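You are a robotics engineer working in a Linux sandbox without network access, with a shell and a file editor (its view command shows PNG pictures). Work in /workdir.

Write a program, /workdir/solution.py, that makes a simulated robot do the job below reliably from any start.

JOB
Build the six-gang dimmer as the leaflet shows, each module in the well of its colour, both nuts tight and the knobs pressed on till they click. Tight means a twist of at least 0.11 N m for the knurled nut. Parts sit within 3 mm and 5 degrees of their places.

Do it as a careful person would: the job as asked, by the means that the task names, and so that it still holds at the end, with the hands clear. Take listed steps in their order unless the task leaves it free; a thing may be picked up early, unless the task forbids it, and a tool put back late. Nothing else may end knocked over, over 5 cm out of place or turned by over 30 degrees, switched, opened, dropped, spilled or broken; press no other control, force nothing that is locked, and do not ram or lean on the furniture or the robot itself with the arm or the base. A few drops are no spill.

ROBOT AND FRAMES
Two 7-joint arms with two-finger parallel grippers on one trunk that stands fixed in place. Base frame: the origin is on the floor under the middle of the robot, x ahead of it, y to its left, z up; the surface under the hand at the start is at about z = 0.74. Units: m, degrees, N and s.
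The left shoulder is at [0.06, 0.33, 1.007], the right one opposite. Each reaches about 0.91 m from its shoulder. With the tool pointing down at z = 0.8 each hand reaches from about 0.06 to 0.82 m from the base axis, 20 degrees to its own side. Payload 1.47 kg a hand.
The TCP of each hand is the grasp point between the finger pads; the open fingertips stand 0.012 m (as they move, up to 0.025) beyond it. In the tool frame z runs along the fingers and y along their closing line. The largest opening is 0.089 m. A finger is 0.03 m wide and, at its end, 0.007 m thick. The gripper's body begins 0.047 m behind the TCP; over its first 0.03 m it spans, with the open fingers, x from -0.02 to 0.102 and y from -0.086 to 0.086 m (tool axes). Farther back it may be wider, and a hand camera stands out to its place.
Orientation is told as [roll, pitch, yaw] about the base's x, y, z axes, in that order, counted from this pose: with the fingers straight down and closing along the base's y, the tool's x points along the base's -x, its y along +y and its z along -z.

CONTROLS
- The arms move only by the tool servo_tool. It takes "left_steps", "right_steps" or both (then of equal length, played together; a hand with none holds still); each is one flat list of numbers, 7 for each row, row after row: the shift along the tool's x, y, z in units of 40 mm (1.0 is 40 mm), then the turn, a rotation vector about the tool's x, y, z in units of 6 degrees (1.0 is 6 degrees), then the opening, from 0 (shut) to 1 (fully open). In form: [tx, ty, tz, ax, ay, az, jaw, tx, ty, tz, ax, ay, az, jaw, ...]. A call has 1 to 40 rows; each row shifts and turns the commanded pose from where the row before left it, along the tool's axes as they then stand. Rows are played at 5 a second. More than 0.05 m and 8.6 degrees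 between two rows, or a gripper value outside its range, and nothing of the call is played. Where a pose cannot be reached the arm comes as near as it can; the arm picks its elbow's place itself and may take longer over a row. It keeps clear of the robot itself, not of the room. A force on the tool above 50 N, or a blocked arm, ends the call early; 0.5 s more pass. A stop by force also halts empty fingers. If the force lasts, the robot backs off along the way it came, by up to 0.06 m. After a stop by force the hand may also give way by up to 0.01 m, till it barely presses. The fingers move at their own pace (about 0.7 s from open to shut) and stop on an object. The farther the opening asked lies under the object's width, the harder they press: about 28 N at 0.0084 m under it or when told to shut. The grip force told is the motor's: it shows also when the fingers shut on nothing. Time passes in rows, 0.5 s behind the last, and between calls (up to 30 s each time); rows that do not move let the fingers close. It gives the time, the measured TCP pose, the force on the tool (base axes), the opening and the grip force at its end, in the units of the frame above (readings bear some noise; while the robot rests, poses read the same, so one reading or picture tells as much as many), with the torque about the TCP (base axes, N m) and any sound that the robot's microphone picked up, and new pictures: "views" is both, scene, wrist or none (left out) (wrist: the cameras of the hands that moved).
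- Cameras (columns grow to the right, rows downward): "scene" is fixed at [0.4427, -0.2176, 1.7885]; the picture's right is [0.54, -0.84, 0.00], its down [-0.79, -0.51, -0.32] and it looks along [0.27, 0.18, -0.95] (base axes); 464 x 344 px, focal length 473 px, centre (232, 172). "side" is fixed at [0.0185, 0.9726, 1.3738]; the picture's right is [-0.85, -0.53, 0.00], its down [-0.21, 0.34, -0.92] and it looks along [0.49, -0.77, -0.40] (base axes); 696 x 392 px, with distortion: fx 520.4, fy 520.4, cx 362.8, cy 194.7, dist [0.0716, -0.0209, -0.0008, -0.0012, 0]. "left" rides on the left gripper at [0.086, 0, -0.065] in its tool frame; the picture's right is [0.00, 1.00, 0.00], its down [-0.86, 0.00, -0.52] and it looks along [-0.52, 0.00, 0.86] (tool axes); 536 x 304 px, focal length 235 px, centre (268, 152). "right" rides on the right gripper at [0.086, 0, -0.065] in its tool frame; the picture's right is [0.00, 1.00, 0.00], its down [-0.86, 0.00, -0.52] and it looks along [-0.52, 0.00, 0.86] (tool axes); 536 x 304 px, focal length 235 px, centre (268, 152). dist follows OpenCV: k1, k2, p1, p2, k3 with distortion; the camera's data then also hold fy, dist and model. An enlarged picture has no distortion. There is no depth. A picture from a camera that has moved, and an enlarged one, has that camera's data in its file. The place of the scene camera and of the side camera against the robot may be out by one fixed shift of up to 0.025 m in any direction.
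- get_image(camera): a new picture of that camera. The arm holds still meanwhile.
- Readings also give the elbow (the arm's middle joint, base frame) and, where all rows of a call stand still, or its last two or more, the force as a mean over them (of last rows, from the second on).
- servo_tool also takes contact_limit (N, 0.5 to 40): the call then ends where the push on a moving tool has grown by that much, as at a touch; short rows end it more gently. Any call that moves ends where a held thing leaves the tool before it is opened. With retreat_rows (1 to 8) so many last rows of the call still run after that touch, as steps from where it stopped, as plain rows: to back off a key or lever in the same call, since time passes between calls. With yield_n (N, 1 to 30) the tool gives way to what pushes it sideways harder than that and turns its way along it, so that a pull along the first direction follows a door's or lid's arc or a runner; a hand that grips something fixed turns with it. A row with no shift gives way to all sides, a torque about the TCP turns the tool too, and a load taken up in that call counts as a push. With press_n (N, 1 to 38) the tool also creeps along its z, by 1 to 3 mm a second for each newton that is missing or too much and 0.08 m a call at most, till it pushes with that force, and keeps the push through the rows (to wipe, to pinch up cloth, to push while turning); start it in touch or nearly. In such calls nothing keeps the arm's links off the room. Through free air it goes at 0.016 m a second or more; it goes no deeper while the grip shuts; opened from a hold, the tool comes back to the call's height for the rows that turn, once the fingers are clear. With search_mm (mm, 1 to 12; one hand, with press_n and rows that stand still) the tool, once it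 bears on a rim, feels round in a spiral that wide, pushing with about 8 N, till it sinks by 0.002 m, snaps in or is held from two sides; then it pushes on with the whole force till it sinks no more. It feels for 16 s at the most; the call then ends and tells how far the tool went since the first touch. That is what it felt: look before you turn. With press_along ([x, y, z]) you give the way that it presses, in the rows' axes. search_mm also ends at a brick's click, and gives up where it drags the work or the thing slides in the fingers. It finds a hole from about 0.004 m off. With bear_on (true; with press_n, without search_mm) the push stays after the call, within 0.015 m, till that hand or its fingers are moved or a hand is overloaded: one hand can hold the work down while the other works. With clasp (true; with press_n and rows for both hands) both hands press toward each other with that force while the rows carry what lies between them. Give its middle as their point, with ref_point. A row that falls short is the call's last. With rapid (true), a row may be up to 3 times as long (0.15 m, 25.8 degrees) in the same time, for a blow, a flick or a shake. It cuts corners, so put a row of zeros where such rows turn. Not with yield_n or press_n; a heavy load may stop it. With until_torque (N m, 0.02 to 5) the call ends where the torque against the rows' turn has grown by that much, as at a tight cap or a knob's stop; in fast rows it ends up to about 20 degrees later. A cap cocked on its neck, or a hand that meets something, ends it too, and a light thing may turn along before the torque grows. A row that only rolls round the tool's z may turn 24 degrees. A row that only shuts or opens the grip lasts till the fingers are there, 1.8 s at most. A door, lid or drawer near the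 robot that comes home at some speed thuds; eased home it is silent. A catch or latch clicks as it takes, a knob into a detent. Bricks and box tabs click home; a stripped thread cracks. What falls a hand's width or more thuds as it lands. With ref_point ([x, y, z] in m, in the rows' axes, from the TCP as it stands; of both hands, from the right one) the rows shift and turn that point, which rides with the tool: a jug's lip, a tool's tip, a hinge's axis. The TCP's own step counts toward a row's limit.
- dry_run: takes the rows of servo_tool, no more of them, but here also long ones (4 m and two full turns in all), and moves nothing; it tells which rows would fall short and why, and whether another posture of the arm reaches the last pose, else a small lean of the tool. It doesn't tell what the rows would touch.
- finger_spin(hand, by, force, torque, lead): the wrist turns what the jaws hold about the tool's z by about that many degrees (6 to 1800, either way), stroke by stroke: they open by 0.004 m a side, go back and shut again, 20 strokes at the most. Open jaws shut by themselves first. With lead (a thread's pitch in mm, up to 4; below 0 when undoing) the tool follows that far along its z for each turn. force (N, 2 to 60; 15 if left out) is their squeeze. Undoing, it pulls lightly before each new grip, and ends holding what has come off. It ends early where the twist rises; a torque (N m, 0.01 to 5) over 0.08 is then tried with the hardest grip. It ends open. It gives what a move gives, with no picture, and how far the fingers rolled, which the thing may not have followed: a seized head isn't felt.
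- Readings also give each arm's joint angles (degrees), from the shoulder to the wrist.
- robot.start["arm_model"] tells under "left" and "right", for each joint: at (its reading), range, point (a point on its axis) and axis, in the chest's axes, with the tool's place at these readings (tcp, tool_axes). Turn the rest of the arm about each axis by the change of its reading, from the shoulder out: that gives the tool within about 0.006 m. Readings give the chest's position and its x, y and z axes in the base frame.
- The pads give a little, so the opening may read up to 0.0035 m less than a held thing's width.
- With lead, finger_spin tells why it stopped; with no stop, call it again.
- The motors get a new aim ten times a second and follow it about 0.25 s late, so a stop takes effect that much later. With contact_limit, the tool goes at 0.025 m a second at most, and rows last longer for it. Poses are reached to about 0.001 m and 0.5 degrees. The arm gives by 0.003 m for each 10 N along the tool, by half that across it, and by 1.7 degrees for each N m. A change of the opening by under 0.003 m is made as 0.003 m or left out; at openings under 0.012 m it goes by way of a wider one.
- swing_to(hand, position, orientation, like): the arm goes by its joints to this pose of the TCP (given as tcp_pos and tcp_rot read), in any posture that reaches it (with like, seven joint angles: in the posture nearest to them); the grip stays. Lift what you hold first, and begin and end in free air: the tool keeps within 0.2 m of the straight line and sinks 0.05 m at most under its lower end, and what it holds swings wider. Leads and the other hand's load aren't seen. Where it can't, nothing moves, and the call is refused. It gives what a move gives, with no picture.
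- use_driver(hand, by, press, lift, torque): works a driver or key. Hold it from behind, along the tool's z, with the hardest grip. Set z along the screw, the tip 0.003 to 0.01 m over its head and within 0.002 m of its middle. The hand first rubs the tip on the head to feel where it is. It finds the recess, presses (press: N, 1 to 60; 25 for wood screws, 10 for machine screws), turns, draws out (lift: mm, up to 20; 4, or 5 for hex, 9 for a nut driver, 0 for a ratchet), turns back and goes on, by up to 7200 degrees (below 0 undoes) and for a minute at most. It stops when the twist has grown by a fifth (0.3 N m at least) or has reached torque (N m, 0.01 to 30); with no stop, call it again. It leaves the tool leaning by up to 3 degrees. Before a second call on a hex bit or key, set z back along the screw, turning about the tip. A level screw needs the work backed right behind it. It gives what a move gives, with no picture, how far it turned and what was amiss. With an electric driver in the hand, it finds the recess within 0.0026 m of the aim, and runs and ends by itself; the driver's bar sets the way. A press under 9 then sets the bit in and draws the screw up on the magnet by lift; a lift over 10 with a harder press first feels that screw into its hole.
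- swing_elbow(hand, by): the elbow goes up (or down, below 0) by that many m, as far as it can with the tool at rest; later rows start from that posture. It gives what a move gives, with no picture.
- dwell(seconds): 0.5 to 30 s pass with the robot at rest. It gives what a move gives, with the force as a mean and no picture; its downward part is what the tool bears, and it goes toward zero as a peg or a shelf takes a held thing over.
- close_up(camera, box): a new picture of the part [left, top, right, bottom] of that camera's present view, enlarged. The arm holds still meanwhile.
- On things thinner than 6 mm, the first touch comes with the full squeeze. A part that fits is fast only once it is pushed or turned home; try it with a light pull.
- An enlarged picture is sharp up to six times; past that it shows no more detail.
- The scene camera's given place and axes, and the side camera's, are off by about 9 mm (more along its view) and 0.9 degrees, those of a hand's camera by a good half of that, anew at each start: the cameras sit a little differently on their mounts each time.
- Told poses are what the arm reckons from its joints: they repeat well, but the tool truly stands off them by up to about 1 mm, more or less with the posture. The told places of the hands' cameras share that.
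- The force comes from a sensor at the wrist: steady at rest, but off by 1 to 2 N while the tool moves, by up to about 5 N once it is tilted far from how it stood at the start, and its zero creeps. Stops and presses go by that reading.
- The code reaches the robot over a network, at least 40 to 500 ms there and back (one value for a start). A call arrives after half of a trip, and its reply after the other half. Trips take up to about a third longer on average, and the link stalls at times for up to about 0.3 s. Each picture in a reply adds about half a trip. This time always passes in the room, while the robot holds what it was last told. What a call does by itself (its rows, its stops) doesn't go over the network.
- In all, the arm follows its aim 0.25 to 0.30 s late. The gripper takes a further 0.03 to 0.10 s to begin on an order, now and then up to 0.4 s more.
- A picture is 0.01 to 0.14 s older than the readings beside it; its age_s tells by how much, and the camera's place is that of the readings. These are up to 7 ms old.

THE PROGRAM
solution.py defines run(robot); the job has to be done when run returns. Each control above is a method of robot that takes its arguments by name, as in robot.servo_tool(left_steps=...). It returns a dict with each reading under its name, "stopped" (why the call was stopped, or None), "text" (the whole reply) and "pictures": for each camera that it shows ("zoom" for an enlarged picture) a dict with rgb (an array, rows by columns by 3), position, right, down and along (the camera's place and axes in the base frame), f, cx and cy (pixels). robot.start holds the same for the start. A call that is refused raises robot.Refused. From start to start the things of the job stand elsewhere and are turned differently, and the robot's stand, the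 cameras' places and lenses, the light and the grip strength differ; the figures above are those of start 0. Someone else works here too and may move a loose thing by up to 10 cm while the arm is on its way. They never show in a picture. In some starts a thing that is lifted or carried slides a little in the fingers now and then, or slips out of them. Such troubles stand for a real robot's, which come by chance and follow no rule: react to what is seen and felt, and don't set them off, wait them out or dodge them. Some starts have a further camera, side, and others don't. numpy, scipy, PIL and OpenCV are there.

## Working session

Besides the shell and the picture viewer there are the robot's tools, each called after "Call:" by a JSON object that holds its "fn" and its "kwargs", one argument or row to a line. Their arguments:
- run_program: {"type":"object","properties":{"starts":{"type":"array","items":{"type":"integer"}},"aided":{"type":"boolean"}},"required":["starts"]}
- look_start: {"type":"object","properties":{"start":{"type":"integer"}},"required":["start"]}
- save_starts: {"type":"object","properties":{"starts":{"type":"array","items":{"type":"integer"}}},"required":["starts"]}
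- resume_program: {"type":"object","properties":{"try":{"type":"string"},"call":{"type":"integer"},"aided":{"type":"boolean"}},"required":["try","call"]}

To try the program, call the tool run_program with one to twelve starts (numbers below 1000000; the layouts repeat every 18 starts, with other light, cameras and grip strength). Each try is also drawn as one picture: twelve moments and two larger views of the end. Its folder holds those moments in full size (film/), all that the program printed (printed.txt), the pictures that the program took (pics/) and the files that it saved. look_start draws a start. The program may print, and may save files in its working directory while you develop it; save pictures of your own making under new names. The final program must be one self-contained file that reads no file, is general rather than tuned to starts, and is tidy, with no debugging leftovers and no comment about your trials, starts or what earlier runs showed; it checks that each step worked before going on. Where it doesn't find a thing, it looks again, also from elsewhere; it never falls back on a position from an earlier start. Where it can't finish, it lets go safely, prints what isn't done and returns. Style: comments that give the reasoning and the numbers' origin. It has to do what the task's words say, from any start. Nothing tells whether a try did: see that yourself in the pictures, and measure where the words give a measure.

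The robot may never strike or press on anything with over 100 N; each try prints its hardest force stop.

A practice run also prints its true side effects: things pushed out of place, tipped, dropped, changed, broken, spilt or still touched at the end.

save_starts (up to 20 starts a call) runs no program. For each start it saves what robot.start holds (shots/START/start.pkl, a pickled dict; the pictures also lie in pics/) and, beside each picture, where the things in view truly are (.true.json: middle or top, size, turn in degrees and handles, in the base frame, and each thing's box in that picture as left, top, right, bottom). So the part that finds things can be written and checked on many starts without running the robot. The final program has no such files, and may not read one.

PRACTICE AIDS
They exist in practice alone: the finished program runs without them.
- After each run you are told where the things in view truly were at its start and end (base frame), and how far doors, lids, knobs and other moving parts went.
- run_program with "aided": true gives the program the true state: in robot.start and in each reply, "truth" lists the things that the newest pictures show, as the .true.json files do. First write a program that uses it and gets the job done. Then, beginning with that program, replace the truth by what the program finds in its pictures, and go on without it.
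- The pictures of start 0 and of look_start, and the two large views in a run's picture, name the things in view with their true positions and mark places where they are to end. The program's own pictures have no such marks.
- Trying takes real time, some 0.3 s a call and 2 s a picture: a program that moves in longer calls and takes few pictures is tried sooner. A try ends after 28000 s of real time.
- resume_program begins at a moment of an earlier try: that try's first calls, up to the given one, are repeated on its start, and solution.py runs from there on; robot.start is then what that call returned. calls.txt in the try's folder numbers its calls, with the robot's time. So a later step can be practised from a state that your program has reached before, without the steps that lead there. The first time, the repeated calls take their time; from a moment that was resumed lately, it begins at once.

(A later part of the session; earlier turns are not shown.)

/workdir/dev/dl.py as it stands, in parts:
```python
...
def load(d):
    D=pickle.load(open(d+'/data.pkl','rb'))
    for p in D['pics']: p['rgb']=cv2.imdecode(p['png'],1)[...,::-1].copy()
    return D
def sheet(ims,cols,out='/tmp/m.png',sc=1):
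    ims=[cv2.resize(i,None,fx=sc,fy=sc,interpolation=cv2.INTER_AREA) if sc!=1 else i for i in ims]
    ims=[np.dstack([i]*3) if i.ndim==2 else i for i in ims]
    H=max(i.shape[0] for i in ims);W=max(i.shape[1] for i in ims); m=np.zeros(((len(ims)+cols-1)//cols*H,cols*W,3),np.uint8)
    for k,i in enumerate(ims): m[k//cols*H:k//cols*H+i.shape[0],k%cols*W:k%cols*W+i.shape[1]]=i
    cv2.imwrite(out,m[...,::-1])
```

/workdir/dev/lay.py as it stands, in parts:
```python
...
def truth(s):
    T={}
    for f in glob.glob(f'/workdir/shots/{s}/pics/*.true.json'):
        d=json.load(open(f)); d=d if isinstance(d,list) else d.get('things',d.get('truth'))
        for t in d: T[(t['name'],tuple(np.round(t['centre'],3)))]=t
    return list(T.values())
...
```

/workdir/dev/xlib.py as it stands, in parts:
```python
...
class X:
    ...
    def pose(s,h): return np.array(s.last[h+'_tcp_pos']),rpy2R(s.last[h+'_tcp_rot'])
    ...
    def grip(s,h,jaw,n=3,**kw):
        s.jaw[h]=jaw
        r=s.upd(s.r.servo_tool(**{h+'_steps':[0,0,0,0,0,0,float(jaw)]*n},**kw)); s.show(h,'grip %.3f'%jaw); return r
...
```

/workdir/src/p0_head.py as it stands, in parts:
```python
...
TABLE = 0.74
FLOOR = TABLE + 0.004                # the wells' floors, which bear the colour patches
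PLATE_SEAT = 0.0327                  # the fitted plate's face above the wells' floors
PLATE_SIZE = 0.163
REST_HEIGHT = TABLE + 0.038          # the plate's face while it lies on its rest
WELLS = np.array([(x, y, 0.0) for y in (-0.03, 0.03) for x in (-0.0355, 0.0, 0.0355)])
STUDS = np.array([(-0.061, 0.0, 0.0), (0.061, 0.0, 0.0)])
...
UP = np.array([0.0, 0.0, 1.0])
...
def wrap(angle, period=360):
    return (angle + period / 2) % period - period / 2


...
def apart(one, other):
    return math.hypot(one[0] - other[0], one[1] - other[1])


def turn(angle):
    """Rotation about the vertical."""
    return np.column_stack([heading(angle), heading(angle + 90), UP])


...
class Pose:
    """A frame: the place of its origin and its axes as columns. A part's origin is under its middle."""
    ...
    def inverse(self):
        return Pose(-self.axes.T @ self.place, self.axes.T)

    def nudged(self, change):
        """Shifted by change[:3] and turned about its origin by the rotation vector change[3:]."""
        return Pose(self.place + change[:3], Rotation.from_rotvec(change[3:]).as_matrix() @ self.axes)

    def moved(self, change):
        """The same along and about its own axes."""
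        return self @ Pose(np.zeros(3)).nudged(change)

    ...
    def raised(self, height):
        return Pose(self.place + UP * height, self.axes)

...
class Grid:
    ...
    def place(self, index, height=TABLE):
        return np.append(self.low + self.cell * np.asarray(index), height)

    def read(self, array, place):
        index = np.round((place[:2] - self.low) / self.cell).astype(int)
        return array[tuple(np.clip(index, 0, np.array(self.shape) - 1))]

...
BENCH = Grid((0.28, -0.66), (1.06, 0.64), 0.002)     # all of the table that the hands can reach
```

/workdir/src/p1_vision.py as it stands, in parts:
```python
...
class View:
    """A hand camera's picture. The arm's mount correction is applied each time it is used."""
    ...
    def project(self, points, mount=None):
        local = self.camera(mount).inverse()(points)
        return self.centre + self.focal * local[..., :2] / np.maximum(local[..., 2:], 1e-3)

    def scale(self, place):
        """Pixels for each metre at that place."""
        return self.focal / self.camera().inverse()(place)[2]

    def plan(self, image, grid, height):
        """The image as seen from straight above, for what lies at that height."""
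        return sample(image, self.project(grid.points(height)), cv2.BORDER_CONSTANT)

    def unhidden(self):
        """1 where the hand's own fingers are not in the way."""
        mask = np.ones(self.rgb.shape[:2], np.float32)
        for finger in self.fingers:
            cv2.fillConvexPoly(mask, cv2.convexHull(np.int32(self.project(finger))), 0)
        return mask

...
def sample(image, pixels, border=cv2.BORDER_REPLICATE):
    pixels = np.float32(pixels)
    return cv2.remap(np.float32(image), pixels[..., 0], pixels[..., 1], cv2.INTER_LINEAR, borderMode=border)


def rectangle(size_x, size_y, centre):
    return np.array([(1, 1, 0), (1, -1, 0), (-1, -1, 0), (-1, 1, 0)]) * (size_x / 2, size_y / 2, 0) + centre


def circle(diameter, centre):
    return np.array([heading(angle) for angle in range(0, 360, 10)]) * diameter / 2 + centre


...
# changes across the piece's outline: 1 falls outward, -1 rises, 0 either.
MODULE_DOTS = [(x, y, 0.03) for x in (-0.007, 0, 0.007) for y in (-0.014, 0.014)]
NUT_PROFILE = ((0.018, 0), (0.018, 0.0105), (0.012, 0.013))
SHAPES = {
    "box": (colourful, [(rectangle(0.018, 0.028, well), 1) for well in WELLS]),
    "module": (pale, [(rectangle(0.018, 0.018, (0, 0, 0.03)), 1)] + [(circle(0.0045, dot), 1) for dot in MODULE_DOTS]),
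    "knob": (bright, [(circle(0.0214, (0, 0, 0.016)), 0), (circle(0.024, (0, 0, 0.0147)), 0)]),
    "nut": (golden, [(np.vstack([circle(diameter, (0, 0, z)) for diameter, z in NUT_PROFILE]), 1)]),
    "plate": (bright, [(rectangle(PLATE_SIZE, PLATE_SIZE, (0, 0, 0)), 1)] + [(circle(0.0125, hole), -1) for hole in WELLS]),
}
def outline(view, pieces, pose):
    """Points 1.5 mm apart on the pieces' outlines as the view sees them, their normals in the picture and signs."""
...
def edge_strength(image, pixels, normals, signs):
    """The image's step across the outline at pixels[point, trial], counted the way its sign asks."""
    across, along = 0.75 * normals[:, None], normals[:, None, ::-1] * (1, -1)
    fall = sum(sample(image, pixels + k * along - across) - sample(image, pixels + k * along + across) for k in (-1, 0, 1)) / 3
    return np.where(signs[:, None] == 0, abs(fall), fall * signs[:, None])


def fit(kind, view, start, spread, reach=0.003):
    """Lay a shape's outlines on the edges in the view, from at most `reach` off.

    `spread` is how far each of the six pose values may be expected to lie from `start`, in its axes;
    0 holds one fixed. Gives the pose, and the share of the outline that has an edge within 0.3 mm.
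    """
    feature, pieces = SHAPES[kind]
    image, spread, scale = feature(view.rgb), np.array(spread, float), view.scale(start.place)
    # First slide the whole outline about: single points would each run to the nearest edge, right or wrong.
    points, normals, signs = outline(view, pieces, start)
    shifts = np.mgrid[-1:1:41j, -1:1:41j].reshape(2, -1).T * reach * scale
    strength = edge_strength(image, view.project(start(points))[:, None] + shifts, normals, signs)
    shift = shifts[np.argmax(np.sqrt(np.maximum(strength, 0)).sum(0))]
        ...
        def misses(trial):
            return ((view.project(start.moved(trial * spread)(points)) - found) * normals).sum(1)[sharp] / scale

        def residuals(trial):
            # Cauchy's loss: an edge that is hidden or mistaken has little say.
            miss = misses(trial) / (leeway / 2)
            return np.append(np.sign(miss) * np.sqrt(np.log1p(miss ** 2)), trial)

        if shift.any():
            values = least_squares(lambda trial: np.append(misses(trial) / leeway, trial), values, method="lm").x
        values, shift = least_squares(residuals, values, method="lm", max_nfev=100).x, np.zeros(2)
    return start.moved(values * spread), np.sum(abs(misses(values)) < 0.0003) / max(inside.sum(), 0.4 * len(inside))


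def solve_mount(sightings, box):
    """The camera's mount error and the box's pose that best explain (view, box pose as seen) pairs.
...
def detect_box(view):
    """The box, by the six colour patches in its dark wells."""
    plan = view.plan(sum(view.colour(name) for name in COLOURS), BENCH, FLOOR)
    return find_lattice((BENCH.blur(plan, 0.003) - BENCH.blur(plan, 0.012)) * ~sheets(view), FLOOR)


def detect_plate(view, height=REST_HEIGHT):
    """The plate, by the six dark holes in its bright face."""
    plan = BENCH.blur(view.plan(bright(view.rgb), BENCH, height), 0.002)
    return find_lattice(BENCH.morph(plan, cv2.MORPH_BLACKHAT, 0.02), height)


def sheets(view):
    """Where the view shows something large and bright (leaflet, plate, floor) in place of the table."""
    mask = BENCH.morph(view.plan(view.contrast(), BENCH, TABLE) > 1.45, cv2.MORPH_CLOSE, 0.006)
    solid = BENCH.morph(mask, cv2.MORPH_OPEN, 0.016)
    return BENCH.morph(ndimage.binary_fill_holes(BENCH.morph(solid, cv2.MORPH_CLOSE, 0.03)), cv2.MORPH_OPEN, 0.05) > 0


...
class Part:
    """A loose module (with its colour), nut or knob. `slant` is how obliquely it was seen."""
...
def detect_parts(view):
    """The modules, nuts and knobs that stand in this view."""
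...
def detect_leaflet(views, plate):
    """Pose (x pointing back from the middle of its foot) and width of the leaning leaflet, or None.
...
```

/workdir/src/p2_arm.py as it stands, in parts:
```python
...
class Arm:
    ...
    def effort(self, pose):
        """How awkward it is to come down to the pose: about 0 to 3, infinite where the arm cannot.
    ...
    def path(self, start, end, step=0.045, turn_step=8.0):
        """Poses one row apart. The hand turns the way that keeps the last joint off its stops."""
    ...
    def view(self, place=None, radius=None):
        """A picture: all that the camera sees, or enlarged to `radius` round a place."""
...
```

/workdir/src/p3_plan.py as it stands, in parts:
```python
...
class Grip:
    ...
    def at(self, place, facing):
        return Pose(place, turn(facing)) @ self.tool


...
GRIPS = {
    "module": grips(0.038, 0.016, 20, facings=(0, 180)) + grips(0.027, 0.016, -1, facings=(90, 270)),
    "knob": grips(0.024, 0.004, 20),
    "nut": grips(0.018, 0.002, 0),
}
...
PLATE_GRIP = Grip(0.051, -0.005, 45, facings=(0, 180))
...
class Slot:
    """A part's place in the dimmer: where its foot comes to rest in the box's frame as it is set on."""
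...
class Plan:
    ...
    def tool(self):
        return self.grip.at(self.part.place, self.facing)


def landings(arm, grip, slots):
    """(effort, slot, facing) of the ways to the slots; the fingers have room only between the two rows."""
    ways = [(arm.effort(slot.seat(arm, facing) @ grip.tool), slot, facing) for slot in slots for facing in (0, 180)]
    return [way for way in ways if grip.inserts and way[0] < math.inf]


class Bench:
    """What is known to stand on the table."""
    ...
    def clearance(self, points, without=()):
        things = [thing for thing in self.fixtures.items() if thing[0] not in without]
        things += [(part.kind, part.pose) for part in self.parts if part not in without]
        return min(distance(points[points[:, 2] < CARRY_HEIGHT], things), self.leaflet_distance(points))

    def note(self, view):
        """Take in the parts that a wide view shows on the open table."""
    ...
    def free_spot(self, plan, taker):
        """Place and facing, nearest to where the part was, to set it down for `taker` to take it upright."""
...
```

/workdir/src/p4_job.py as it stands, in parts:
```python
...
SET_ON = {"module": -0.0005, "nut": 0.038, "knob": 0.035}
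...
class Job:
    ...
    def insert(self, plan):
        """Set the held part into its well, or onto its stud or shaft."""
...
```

```bash
cd /workdir/dev && cat > off.py <<'E'
import sys; sys.path.insert(0,'/workdir/src'); sys.path.insert(0,'/workdir/dev')
from p4_job import *; from dl import *
np.set_printoptions(precision=2,suppress=True,linewidth=200)
KIND={'dimmer module':'module','knurled nut':'nut','dimmer knob':'knob','faceplate':'plate'}
class FA(Arm):
    measured=None; width=0.02
    def __init__(s,name):
        s.name=name; s.side=1 if name=='left' else -1; s.shoulder=np.array([0.06,0.33*s.side,1.007]); s.mount=np.zeros(6); s.box=None; s.parked=False; s.held=None
def mk(p,arms,w=None):
    a=arms[p['hand']]; a.measured=Pose(*p['tcp']); a.width=p.get('width',w); return View(a,p)
def loadrun(d):
    D=load(d if d.startswith('/') else '/workdir/runs/'+d); arms={h:FA(h) for h in('left','right')}
    for h,a in D.get('arms',{}).items():
        arms[h].mount=a['mount']; arms[h].camera=Pose(*a['camera']); arms[h].box=a['box'] and Pose(*a['box'])
    return D,arms
def draw(v,kind,pose,img=None,col=(0,255,255)):
    im=(v.rgb if img is None else img).clip(0,255).astype(np.uint8).copy(); P,N,_=outline(v,SHAPES[kind][1],pose)
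    for u in v.project(pose(P)): cv2.circle(im,(int(u[0]*16),int(u[1]*16)),14,col,-1,cv2.LINE_AA,4)
    return im
E
cat > t1.py <<'E'
from off import *
import time
ims=[]
for s in (1,6,2):
    D,arms=loadrun(f'019_start{s}'); T=list({tuple(t['centre']):t for p in D['pics'] for t in p['truth']+D['truth']}.values())
    S=[mk(p,arms,0.02) for p in D['pics'] if p['tag']=='survey']; t0=time.time()
    pl=[detect_plate(v) for v in S]; bx=[detect_box(v) for v in S]; print('plate',np.array([a for a,b in pl]),'box',np.array([a for a,b in bx]),round(time.time()-t0,1))
    plate=max(pl,key=lambda f:f[0])[1]; box=max(bx,key=lambda f:f[0])[1]; L=detect_leaflet(S,plate); print(plate.place,plate.yaw,box.place,box.yaw,'leaflet',L and (L[0].place,L[0].yaw,L[1]))
    for h,a in arms.items():
        sg=[]; o=[]
        for p in D['pics']:
            if p['tag']=='box' and p['hand']==h:
                v=mk(p,arms,0.06); sc,r=detect_box(v); r=Pose(r.place,turn(box.yaw+wrap(r.yaw-box.yaw,180))); po,q=fit('box',v,r,(0.01,0.01,0.01,0.02,0.02,0.1)); o.append((round(float(sc),2),round(float(q),2)))
                if sc>0.05 and q>0.5: sg.append((v,po))
        m,b,e=solve_mount(sg,box); a.mount,a.box=m,b; print(h,o,m[:3]*1000,np.degrees(m[3:]),b.place*1000,round(b.yaw,2),round(e*1000,2))
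    B=Bench(); plate=max(map(detect_plate,S),key=lambda f:f[0])[1]; B.fixtures=dict(box=arms['right'].box,plate=plate,rest=plate); B.leaflet=detect_leaflet(S,plate); t0=time.time()
    for v in S: B.note(v)
    o=[]
    for d in B.parts:
        t=min(T,key=lambda t:apart(t['centre'],d.place)); e=apart(t['centre'],d.place)
        o.append('%s:%s'%(d.kind[0],('%.0f'%(e*1000)+('/%.0f'%wrap(d.pose.yaw-t['yaw'],180) if d.kind=='module' else '')) if e<0.02 and KIND.get(t['name'])==d.kind else 'X%s'%d.place[:2].round(2).tolist()))
    print(len(o),' '.join(o),round(time.time()-t0,1))
    for p in D['pics']:
        if p['tag'] in KIND:
            k=KIND[p['tag']]; v=mk(p,arms,0.06); t=min(T,key=lambda t:apart(t['centre'],p['P']) if t['name']==p['tag'] else 9)
            tr=Pose([*t['centre'][:2],0.778 if k=='plate' else TABLE],turn(t['yaw'])); st=tr.nudged(np.array([.002,-.002,0,0,0,.03])); yw=.1*(k in('module','plate')); t0=time.time()
            po,q=fit(k,v,st,[.005,.005,0,0,0,yw],0.005); dt=time.time()-t0; po2,q2=fit(k,v,po,[.005,.005,.005,0,0,yw])
            print('  ',k,(po.place-tr.place)*1000,round(wrap(po.yaw-tr.yaw),1),round(q,2),'free z',(po2.place-tr.place)*1000,round(q2,2),round(dt,2)); ims.append(draw(v,k,po))
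sheet(ims[:12],3)
E
python t1.py
```

```text
plate [1.79 0.19 2.1  1.82 0.06 0.06 0.17 0.16] box [0.18 0.18 0.03 0.17 0.01 0.02 0.03 0.21] 2.6
[0.62 0.31 0.78] 76.0 [0.61 0.02 0.74] 88.0 leaflet (array([0.87, 0.02, 0.74]), 0.0, np.float64(0.432))
left [(0.17, 0.72), (0.17, 0.76), (0.18, 0.5), (0.17, 0.81), (0.18, 0.87), (0.17, 0.72), (0.18, 0.72)] [ 0.56  0.23 -5.03] [-0.33  0.62  0.62] [609.91  20.23 744.35] 89.83 0.13
right [(0.22, 0.74), (0.22, 0.76), (0.22, 0.78), (0.22, 0.86), (0.21, 0.87), (0.21, 0.92), (0.21, 0.84)] [ -0.13   2.82 -10.47] [-0.5   0.02  0.37] [609.84  19.76 743.58] 90.17 0.1
15 m:1/1 k:1 n:0 k:1 k:2 m:0/-1 m:1/-1 m:2/-1 m:1/1 k:2 k:1 k:1 m:X[0.71, -0.63] m:1/1 n:0 1.7
   module [0.58 0.17 0.  ] -0.4 0.94 free z [1.61 0.33 2.03] 0.97 0.02
   plate [ 0.14 -0.13  0.  ] 0.4 0.37 free z [ 0.13 -0.07  2.18] 0.61 0.05
   knob [ 0.04 -0.42  0.  ] 1.7 0.75 free z [ 0.09 -0.4   0.14] 0.74 0.02
   knob [-0.72 -0.86  0.  ] 1.7 0.74 free z [-0.63 -1.11  0.56] 0.75 0.02
   module [0.26 0.36 0.  ] 0.2 0.99 free z [0.72 0.78 1.26] 1.0 0.02
   module [ 0.32 -1.39  0.  ] 0.2 0.97 free z [ 0.9  -1.96  1.62] 0.97 0.02
   nut [-0.54 -0.49  0.  ] 1.7 0.71 free z [1.23 1.01 5.95] 0.83 0.02
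   knob [-0.5   0.46  0.  ] 1.7 0.75 free z [-0.47  0.53  0.17] 0.76 0.02
   knob [-0.12 -0.18  0.  ] 1.7 0.69 free z [-0.11 -0.21  0.05] 0.68 0.02
plate [1.75 0.13 0.16 1.59 0.08 0.09 0.13 0.15] box [0.14 0.09 0.02 0.21 0.01 0.01 0.09 0.19] 2.3
[0.58 0.29 0.78] 56.0 [0.61 0.02 0.74] 92.0 leaflet (array([ 0.85, -0.03,  0.74]), -1.01397705078125, np.float64(0.4190848082598567))
left [(0.23, 0.82), (0.23, 0.91), (0.23, 0.49), (0.22, 0.89), (0.23, 0.96), (0.22, 0.86), (0.23, 0.85)] [-1.13  0.26 -4.48] [-0.09  0.46 -0.04] [609.28  20.78 744.06] 90.15 0.06
right [(0.2, 0.84), (0.19, 0.84), (0.2, 0.84), (0.2, 0.92), (0.2, 0.94), (0.19, 0.94), (0.19, 0.86)] [-2.38  2.88 -6.27] [-0.82 -0.16 -0.02] [609.13  20.12 743.69] 89.86 0.18
13 k:3 m:0/1 k:3 k:1 k:3 k:1 m:1/-2 m:1/1 m:X[0.69, -0.64] m:2/-1 n:2 n:2 k:3 1.4
   plate [-0.42  1.1   0.  ] 0.9 0.38 free z [-0.51  1.12  1.83] 0.45 0.05
   knob [-0.75  0.91  0.  ] 1.7 0.84 free z [-0.81  0.86 -0.18] 0.84 0.02
   knob [-0.91  0.55  0.  ] 1.7 0.77 free z [-0.81  0.17  0.9 ] 0.74 0.02
   module [-0.52 -0.09  0.  ] -0.2 0.99 free z [0.2  0.32 1.68] 0.99 0.02
   module [-0.01 -0.58  0.  ] 0.0 0.99 free z [ 0.7  -0.82  1.52] 0.99 0.02
   nut [-1.86  0.06  0.  ] 1.7 0.55 free z [0.67 1.34 6.44] 0.95 0.02
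   knob [-0.76  0.96  0.  ] 1.7 0.74 free z [-0.74  1.    0.12] 0.74 0.02
   knob [-0.98  0.05  0.  ] 1.7 0.62 free z [-1.02  0.08 -0.11] 0.61 0.02
plate [0.96 1.8  0.21 0.87 0.3  0.22 1.57 0.22] box [0.01 0.02 0.17 0.17 0.2  0.19 0.03 0.19] 2.3
[0.69 0.19 0.78] 72.0 [ 0.67 -0.08  0.74] 88.0 leaflet (array([0.86, 0.03, 0.74]), 0.0, np.float64(0.424))
left [(0.02, 0.04), (0.02, 0.03), (0.02, 0.07), (0.01, 0.38), (0.01, 0.04), (0.19, 0.61), (0.03, 0.07)] [  1.88   4.01 -17.54] [ 1.55 -1.42 -0.43] [658.96 -73.54 743.99] 89.81 0.11
right [(0.09, 0.79), (0.17, 0.44), (0.01, 0.03), (0.01, 0.05), (0.19, 0.67), (0.01, 0.06), (0.03, 0.07)] [ 0.31  7.19 -3.  ] [0.27 0.19 0.3 ] [658.95 -80.28 743.99] 90.25 0.06
14 m:3/2 k:9 m:2/0 n:1 n:2 k:2 k:2 m:8/0 m:9/-1 m:1/-1 k:1 m:1/-2 k:1 k:1 1.4
   module [2.51 1.47 0.  ] -0.4 0.64 free z [4.52 1.91 4.43] 0.98 0.03
   plate [2.14 2.38 0.  ] 0.8 0.22 free z [1.99 3.31 5.23] 0.51 0.07
   knob [2.71 1.52 0.  ] 1.7 0.71 free z [3.49 1.87 2.1 ] 0.82 0.02
   module [-0.99 -0.62  0.  ] -0.1 0.97 free z [-0.74  0.08  1.58] 0.98 0.02
   module [-0.26  0.73  0.  ] 0.5 0.97 free z [ 0.16 -0.05  1.89] 0.98 0.02
   nut [-2.22 -2.05  0.  ] 1.7 0.57 free z [0.06 1.17 7.94] 0.95 0.02
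   knob [-1.48 -0.32  0.  ] 1.7 0.77 free z [-1.43 -0.3   0.12] 0.77 0.02
   knob [-0.4   1.83  0.  ] 1.7 0.74 free z [-0.29  1.64  0.5 ] 0.74 0.02
```

```bash
cd /workdir/dev && cat > t2.py <<'E'
from off import *
def calibrated(s):
    D,arms=loadrun(f'019_start{s}'); box=Pose((0.61,0.02,FLOOR),turn(90))
    for h,a in arms.items():
        sg=[]
        for p in D['pics']:
            if p['tag']=='box' and p['hand']==h:
                v=mk(p,arms,0.06); sc,r=detect_box(v); po,q=fit('box',v,r,(0.01,0.01,0.01,0.02,0.02,0.1)); sg.append((v,po))
        a.mount,a.box,e=solve_mount(sg,box)
    T=list({tuple(t['centre']):t for p in D['pics'] for t in p['truth']+D['truth']}.values()); out=[]
    for p in D['pics']:
        if p['tag'] in KIND:
            k=KIND[p['tag']]; v=mk(p,arms,0.06); t=min(T,key=lambda t:apart(t['centre'],p['P']) if t['name']==p['tag'] else 9)
            out.append((k,v,Pose([*t['centre'][:2],0.778 if k=='plate' else TABLE],turn(t['yaw']))))
    return D,arms,out
if __name__=='__main__':
    ims=[]
    for s in (1,6):
        D,arms,out=calibrated(s)
        for k,v,tr in out:
            if k in('nut','plate'):
                po,q=fit(k,v,tr,[.005,.005,.005*(k=='plate'),0,0,.1*(k=='plate')],0.005); im=draw(v,k,po,col=(0,0,255))
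                if k=='nut':
                    u=v.project(po((0,0,0.007))).astype(int); im=cv2.resize(im[u[1]-60:u[1]+60,u[0]-100:u[0]+100],None,fx=4,fy=4,interpolation=cv2.INTER_CUBIC)
                else: im=cv2.resize(im,None,fx=1.5,fy=1.5,interpolation=cv2.INTER_CUBIC)
                ims.append(im)
    sheet(ims,2)
E
python t2.py
```

```text
(no output)
```

View /tmp/m.png

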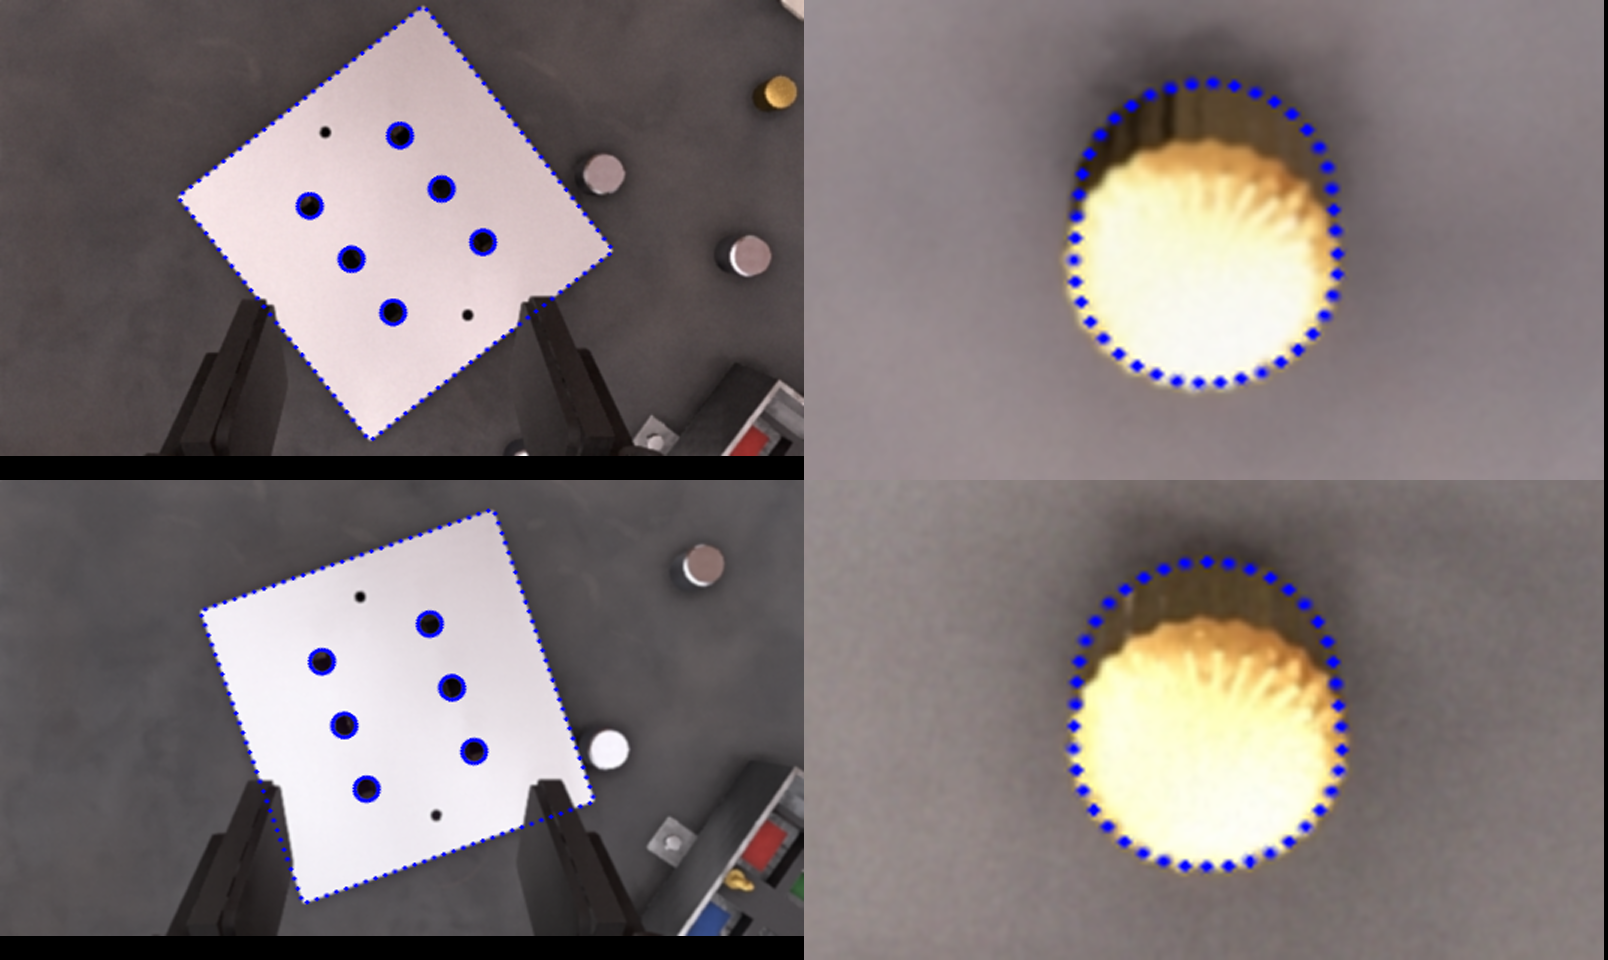

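```bash
cd /workdir/dev && cat > t3.py <<'E'
from t2 import *
import p1_vision as V
def edges(kind,view,pose,pieces,lee=0.0008):
    img=SHAPES[kind][0](view.rgb); P,N,S=outline(view,pieces,pose); px=view.project(pose(P)); sc=view.scale(pose.place)
    steps=np.linspace(-1,1,41)*max(lee*sc,2); st=edge_strength(img,px[:,None]+steps[:,None]*N[:,None],N,S); pk=st.max(1); top=np.maximum(st-0.7*pk[:,None],0)+1e-9
    off=top@steps/top.sum(1); ok=(pk>0.05)&(st.argmax(1)>0)&(st.argmax(1)<40)&(sample(view.unhidden(),px[None])[0]>0.5)&((px>2)&(px<np.array(img.shape[::-1])-3)).all(1)
    return px+off[:,None]*N,N,ok,sc
def tune(kind,make,p0,data,free,prior=1.0):
    p=np.array(p0,float); poses=[q for v,q in data]
    for it in range(4):
        SHAPES[kind]=(SHAPES[kind][0],make(p/1000)); poses=[fit(kind,v,q,free,0.002)[0] for (v,_),q in zip(data,poses)]
        E=[edges(kind,v,q,make(p/1000)) for (v,_),q in zip(data,poses)]; n=len(p); idx=np.nonzero(free)[0]
        def sd(view,pose,pieces,pts):
            d=[]
            for piece,_ in pieces:
                h=cv2.convexHull(np.float32(view.project(pose(piece)))); d.append([cv2.pointPolygonTest(h,(float(a),float(b)),True) for a,b in pts])
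            return np.array(d)
        own=[abs(sd(v,q,make(p/1000),e[0][e[2]])).argmin(0) for (v,_),q,e in zip(data,poses,E)]
        def res(x):
            r=[(x[:n]-p0)/prior]
            for k,((v,_),q,e) in enumerate(zip(data,poses,E)):
                c=np.zeros(6); c[idx]=x[n+k*len(idx):n+(k+1)*len(idx)]*np.array([.001]*3+[.02]*3)[idx]
                d=sd(v,q.moved(c),make(x[:n]/1000),e[0][e[2]]); r.append(d[own[k],np.arange(d.shape[1])]/e[3]*1000/0.15)
            return np.concatenate(r)
        x=np.append(p,np.zeros(len(idx)*len(data)))
        for _ in range(3):
            r=res(x); J=np.array([(res(x+0.05*np.eye(len(x))[i])-r)/0.05 for i in range(len(x))]).T; w=1/np.sqrt(1+r**2); x=x-np.linalg.lstsq(J*w[:,None],r*w,rcond=None)[0]
        p=x[:n]
    SHAPES[kind]=(SHAPES[kind][0],make(p/1000)); print(kind,p,'med res mm',np.median(abs(r))*0.15,'q',np.array([fit(kind,v,q,free,0.002)[1] for (v,_),q in zip(data,poses)]))
def wells(a,b): return np.array([(x,y,0) for y in(-b,b) for x in(-a,0,a)])
MAKE=dict(
 nut=(lambda p:[(np.vstack([circle(d,(0,0,z)) for d,z in((p[0],0),(p[1],p[2]),(p[3],0.0135))]),1)],[18.4,18.8,10.5,12],[.005,.005,0,0,0,0]),
 module=(lambda p:[(rectangle(p[0],p[1],(0,0,p[5])),1)]+[(circle(p[2],(x,y,p[6])),1) for x in(-p[3],0,p[3]) for y in(-p[4],p[4])],[18,18,4.5,7,14,30,30],[.005,.005,0,0,0,.1]),
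 knob=(lambda p:[(circle(p[0],(0,0,0.016)),0),(circle(p[1],(0,0,p[2])),0)],[21.4,24,14.7],[.005,.005,0,0,0,0]),
 plate=(lambda p:[(rectangle(p[0],p[1],(0,0,0)),1)]+[(circle(p[2],h),-1) for h in wells(p[3],p[4])],[163,163,12.5,35.5,30],[.005,.005,0,0,0,.1]),
 box=(lambda p:[(rectangle(p[0],p[1],h),1) for h in wells(p[2],p[3])],[18,28,35.5,30],[.005,.005,0,0,0,.1]))
if __name__=='__main__':
    A=[]; Bx=[]
    for s in(1,6):
        D,arms,out=calibrated(s); A+=out; Bx+=[(mk(p,arms,0.06),arms[p['hand']].box) for p in D['pics'] if p['tag']=='box'][::3]
    for k in('nut','module','knob','plate'): tune(k,MAKE[k][0],MAKE[k][1],[(v,q) for kk,v,q in A if kk==k],MAKE[k][2])
    tune('box',MAKE['box'][0],MAKE['box'][1],Bx,MAKE['box'][2])
E
time python t3.py
```

```text
nut [17.64 18.94 11.19 12.  ] med res mm 0.07455076455486045 q [0.84 0.95]
module [18.13 18.14  4.62  7.01 14.21 29.71 29.69] med res mm 0.0332407607278974 q [0.97 1.   0.97 0.99 0.99]
knob [21.59 23.75 14.55] med res mm 0.033943923134145335 q [0.8  0.81 0.79 0.77 0.88 0.85 0.81 0.71]
plate [164.31 164.26  11.8   35.7   30.09] med res mm 0.07085935298882497 q [1.   0.97]
box [17.71 27.67 35.64 30.08] med res mm 0.08312525013028209 q [0.99 0.91 0.89 0.93 0.97 1.   0.93 0.9  0.94 0.96]
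real	0m24.738s
user	0m30.830s
sys	0m0.907s
```

```bash
cd /workdir && python - <<'E'
p='src/p0_head.py'; s=open(p).read()
s=s.replace("PLATE_SIZE = 0.163","PLATE_SIZE = 0.164").replace("0.0355","0.0356")
open(p,'w').write(s)
p='src/p1_vision.py'; s=open(p).read()
s=s.replace("for y in (-0.014, 0.014)]","for y in (-0.0142, 0.0142)]").replace("((0.018, 0), (0.018, 0.0105), (0.012, 0.013))","((0.0177, 0), (0.0189, 0.0112), (0.012, 0.0135))")
s=s.replace("rectangle(0.018, 0.028, well)","rectangle(0.0177, 0.0277, well)").replace("rectangle(0.018, 0.018, (0, 0, 0.03))","rectangle(0.0181, 0.0181, (0, 0, 0.03))").replace("circle(0.0045, dot)","circle(0.0046, dot)")
s=s.replace("circle(0.0214, (0, 0, 0.016))","circle(0.0216, (0, 0, 0.016))").replace("circle(0.024, (0, 0, 0.0147))","circle(0.0238, (0, 0, 0.0146))").replace("circle(0.0125, hole)","circle(0.0118, hole)")
s=s.replace("abs(misses(values)) < 0.0003)","abs(misses(values)) < max(0.0003, 0.6 / scale))").replace("has an edge within 0.3 mm.","has an edge within 0.3 mm or 0.6 pixels.")
open(p,'w').write(s)
E
cd dev && cat > t4.py <<'E'
from t2 import *
D,arms,out=calibrated(6); S=[mk(p,arms,0.02) for p in D['pics'] if p['tag']=='survey']
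print([t['centre'] for t in {tuple(t['centre']):t for p in D['pics'] for t in p['truth']+D['truth']}.values() if 'module' in t['name']])
ims=[]
for v in S[4:]:
    P=detect_parts(v); print([(p.kind[0],*p.place[:2].round(2).tolist(),round(p.slant,1)) for p in P if p.kind=='module'])
    im=v.plan(v.rgb,BENCH,TABLE).clip(0,255).astype(np.uint8); im[sheets(v)]//=np.array([1,2,2],np.uint8); ims.append(im[::-1,::-1].copy())
sheet(ims,2)
E
python t4.py
```

```text
[[0.91, -0.296, 0.762], [0.778, 0.046, 0.762], [0.535, -0.427, 0.762], [0.426, -0.026, 0.762], [0.562, -0.125, 0.762], [0.644, -0.31, 0.762]]
[('m', 0.43, -0.03, np.float64(1.0)), ('m', 0.53, -0.43, np.float64(0.1)), ('m', 0.69, -0.64, np.float64(0.8)), ('m', 0.56, -0.12, np.float64(0.8)), ('m', 0.64, -0.31, np.float64(0.4))]
[('m', 0.56, -0.12, np.float64(0.9)), ('m', 0.91, -0.3, np.float64(0.5))]
[('m', 0.56, -0.12, np.float64(0.5)), ('m', 0.78, 0.05, np.float64(0.5)), ('m', 0.91, -0.3, np.float64(0.6))]
[('m', 0.53, -0.43, np.float64(0.8)), ('m', 0.63, 0.06, np.float64(0.6)), ('m', 0.56, -0.13, np.float64(0.1)), ('m', 0.64, -0.31, np.float64(0.6))]
```

View /tmp/m.png

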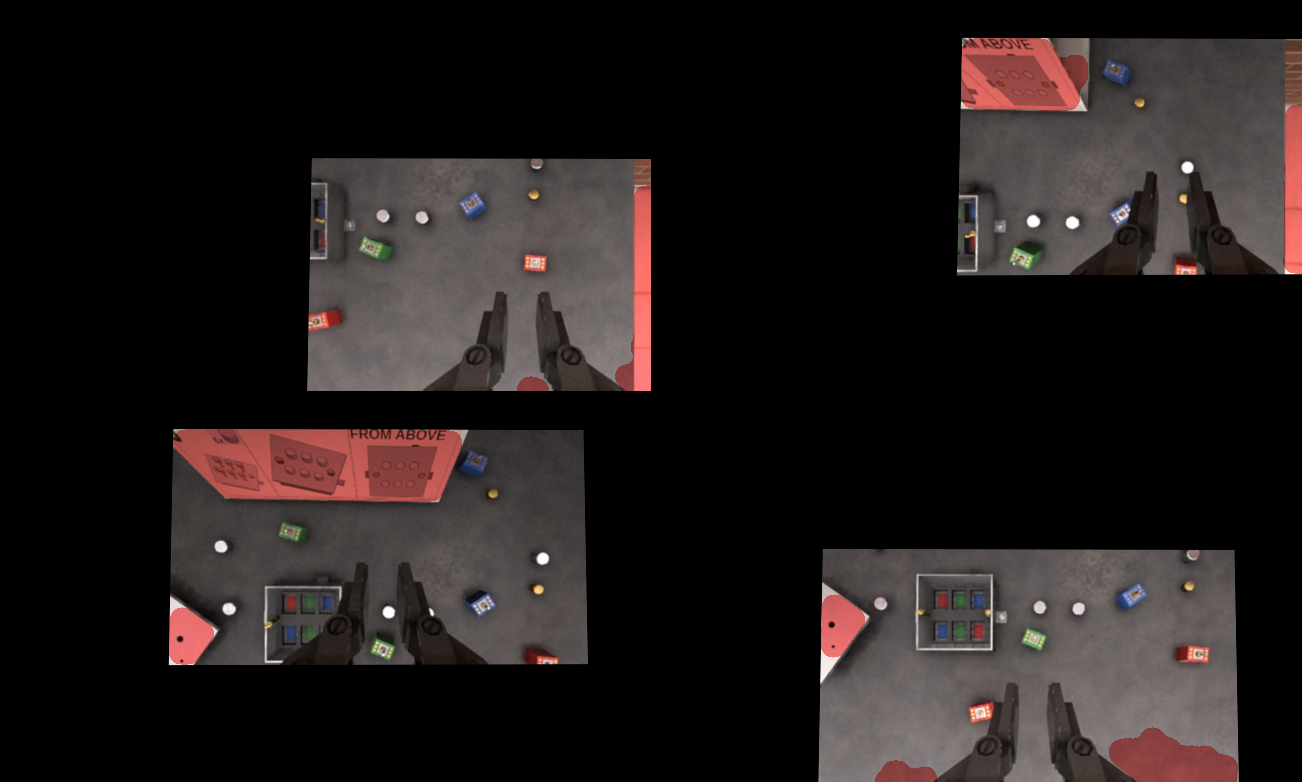

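```bash
cd /workdir/dev && cat > t4.py <<'E'
from t2 import *
D,arms,out=calibrated(6); S=[mk(p,arms,0.02) for p in D['pics'] if p['tag']=='survey']
B=Bench(); plate=max(map(detect_plate,S),key=lambda f:f[0])[1]; B.fixtures=dict(box=arms['right'].box,plate=plate,rest=plate); B.leaflet=detect_leaflet(S,plate); print(B.leaflet[0].place,B.leaflet[0].yaw,B.leaflet[1])
for v in S: B.note(v)
print([(p.kind[0],*p.place[:2].round(2).tolist()) for p in B.parts])
E
python t4.py; cat > t5.py <<'E'
from off import *; from lay import truth
import time
BOX={0:(.61,.02),1:(.61,.02),2:(.668,-.078),3:(.61,.08),4:(.62,-.005),5:(.63,.01),6:(.61,.02),7:(.59,.13),8:(.625,.12),9:(.61,.02),10:(.64,0),11:(.68,-.02),12:(.68,-.025),13:(.62,.125),14:(.6,.12),15:(.59,.03),16:(.6,-.07),17:(.61,.11)}
for s in range(18):
    T=truth(s); arms=[FA('left'),FA('right')]; box=Pose((*BOX[s],FLOOR),turn(90)); B=Bench(); t0=time.time()
    for a in arms: a.box=box
    B.leaflet=(Pose((0.85,0.02,TABLE)),0.43) if s!=6 else (Pose((0.85,-0.03,TABLE)),0.42)
    pl=[t for t in T if t['name']=='faceplate'][0]; plate=Pose((*pl['centre'][:2],REST_HEIGHT),turn(pl['yaw'])); B.fixtures=dict(box=box,plate=plate,rest=plate)
    B.parts=[Part(KIND[t['name']],Pose((*t['centre'][:2],TABLE),turn(t['yaw']*('module' in t['name'])))) for t in T if KIND.get(t['name']) in('module','nut','knob')]
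    slots={k:[Slot(k,w+UP*SET_ON[k]) for w in (STUDS if k=='nut' else WELLS)] for k in SET_ON}; o=[]
    def handle(parts,sl):
        p=B.plan(arms,parts,sl)
        if p is None: o.append('NONE%s'%[q.place[:2].tolist() for q in parts]); return False
        for a in arms: a.parked=a is not p.arm
        c=B.clearance(p.tool(p.grip.points),[p.part]); o.append(p.arm.name[0].upper()+(str(p.grip.lean) if p.grip.lean else '')+('' if p.slot else '>')+('(%.0f)'%(c*1000) if c<0.006 else ''))
        if p.slot: B.parts.remove(p.part); sl.remove(p.slot)
        else:
            tk=[e for e in arms if any(landings(e,g,sl) for g in GRIPS[p.part.kind])]
            sp,f=B.free_spot(p,p.arm if p.arm in tk or not tk or p.grip.lean>20 else tk[0]); p.part.pose=Pose(sp,turn(p.part.pose.yaw+f-p.facing))
        return True
    for k in('module','plate','nut','knob'):
        o.append('|')
        if k=='plate':
            for _ in range(6):
                U=[p for p in B.parts if p.kind!='module' and abs(box.inverse()(p.place)[:2]).max()<0.1]
                if not U or not handle(U,[]): break
            g=PLATE_GRIP; w=min(((a.effort(g.at(plate.place,plate.yaw+f))+a.effort(g.at(box((0,0,.05)),90+l)),a.name,f,l) for a in arms for f in(0,180) for l in(0,180))); o.append('P%.1f'%w[0]); B.fixtures['plate']=box.raised(PLATE_SEAT); continue
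        for _ in range(16):
            P=[p for p in B.parts if p.kind==k]
            if not P or not handle(P,slots[k]): break
    print(s,' '.join(o),round(time.time()-t0,1))
E
python t5.py
```

```text
[ 0.84 -0.03  0.74] -1.0050735473632815 0.4131294209936645
[('k', 0.71, 0.37), ('m', 0.78, 0.05), ('k', 0.63, 0.17), ('k', 0.75, 0.19), ('k', 0.62, -0.21), ('k', 0.62, -0.14), ('m', 0.56, -0.13), ('m', 0.53, -0.43), ('m', 0.69, -0.64), ('m', 0.64, -0.31), ('n', 0.67, -0.43), ('m', 0.91, -0.3), ('n', 0.85, -0.34), ('k', 0.73, -0.43)]
0 | R R R R R10 R | P0.9 | R R | R R L L L20 L20 0.4
1 | L R R R R10 R35> R | P1.4 | R L45> L | L L L L L10 R10 0.4
2 | L R R R10 R NONE[[0.912, -0.525]] | R10> P1.0 | R NONE[[0.805, -0.055]] | R R R R R R35>(3) R10 0.5
3 | R R R R L20 L | P1.4 | L | L L R R10 R10 L 0.4
4 | R R R R20 R35> R R20>(5) R | P1.1 | R L10> L | L L L L R L20 0.4
5 | R R R10 R R(5) R10> R | R20> P0.7 | R R20> R | R R L R20 R20 L35> L10 0.4
6 | R R R R L20 NONE[[0.91, -0.296]] | P0.6 | R R35> R | R R R L L L10 0.4
7 | R R R10 R10 L L10 | P1.5 | R R20> L | L L L L R10 L35> L 0.4
8 | R R10 L20 L> L L10>(4) L NONE[[0.902, -0.22]] | L>(3) P1.5 | L L45> L | L L10 L R10 R20 L35> L 0.6
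9 | R R R R R10 R20> R | R> P0.7 | R L | L R R L10 L10 L35> L 0.4
10 | R R R20 R20 R35> R NONE[[0.725, -0.074]] | L10> P1.1 | L R | R R R R L20 R>(3) R10 0.5
11 | R R R R10 L20 R20 | R> P1.2 | R R> L | L L L10 R10 R20 R20(4) 0.4
12 | R R R R10 R20(3) R35>(5) R20 | P1.2 | R R10> L | L L L10 R10 R20 L20 0.4
13 | R L L10 R10 R20 R55> R> L | L> P0.6 | L L | L L L L10 L20 L 0.4
14 | R R R10 R10 L R20> R20 | P1.5 | L | L R R10 R10 L10 L20 0.4
15 | L L10 L20 R R R(5) | P0.7 | R L10> L | L R R R10 L10 L20 0.4
16 | R R R R R20 R35> R | P0.9 | R R | R R R R R20 R20 0.4
17 | L L L R10 R20 NONE[[0.842, -0.079]] | P1.3 | R L | L L R R10 L10 L35> L 0.4
```

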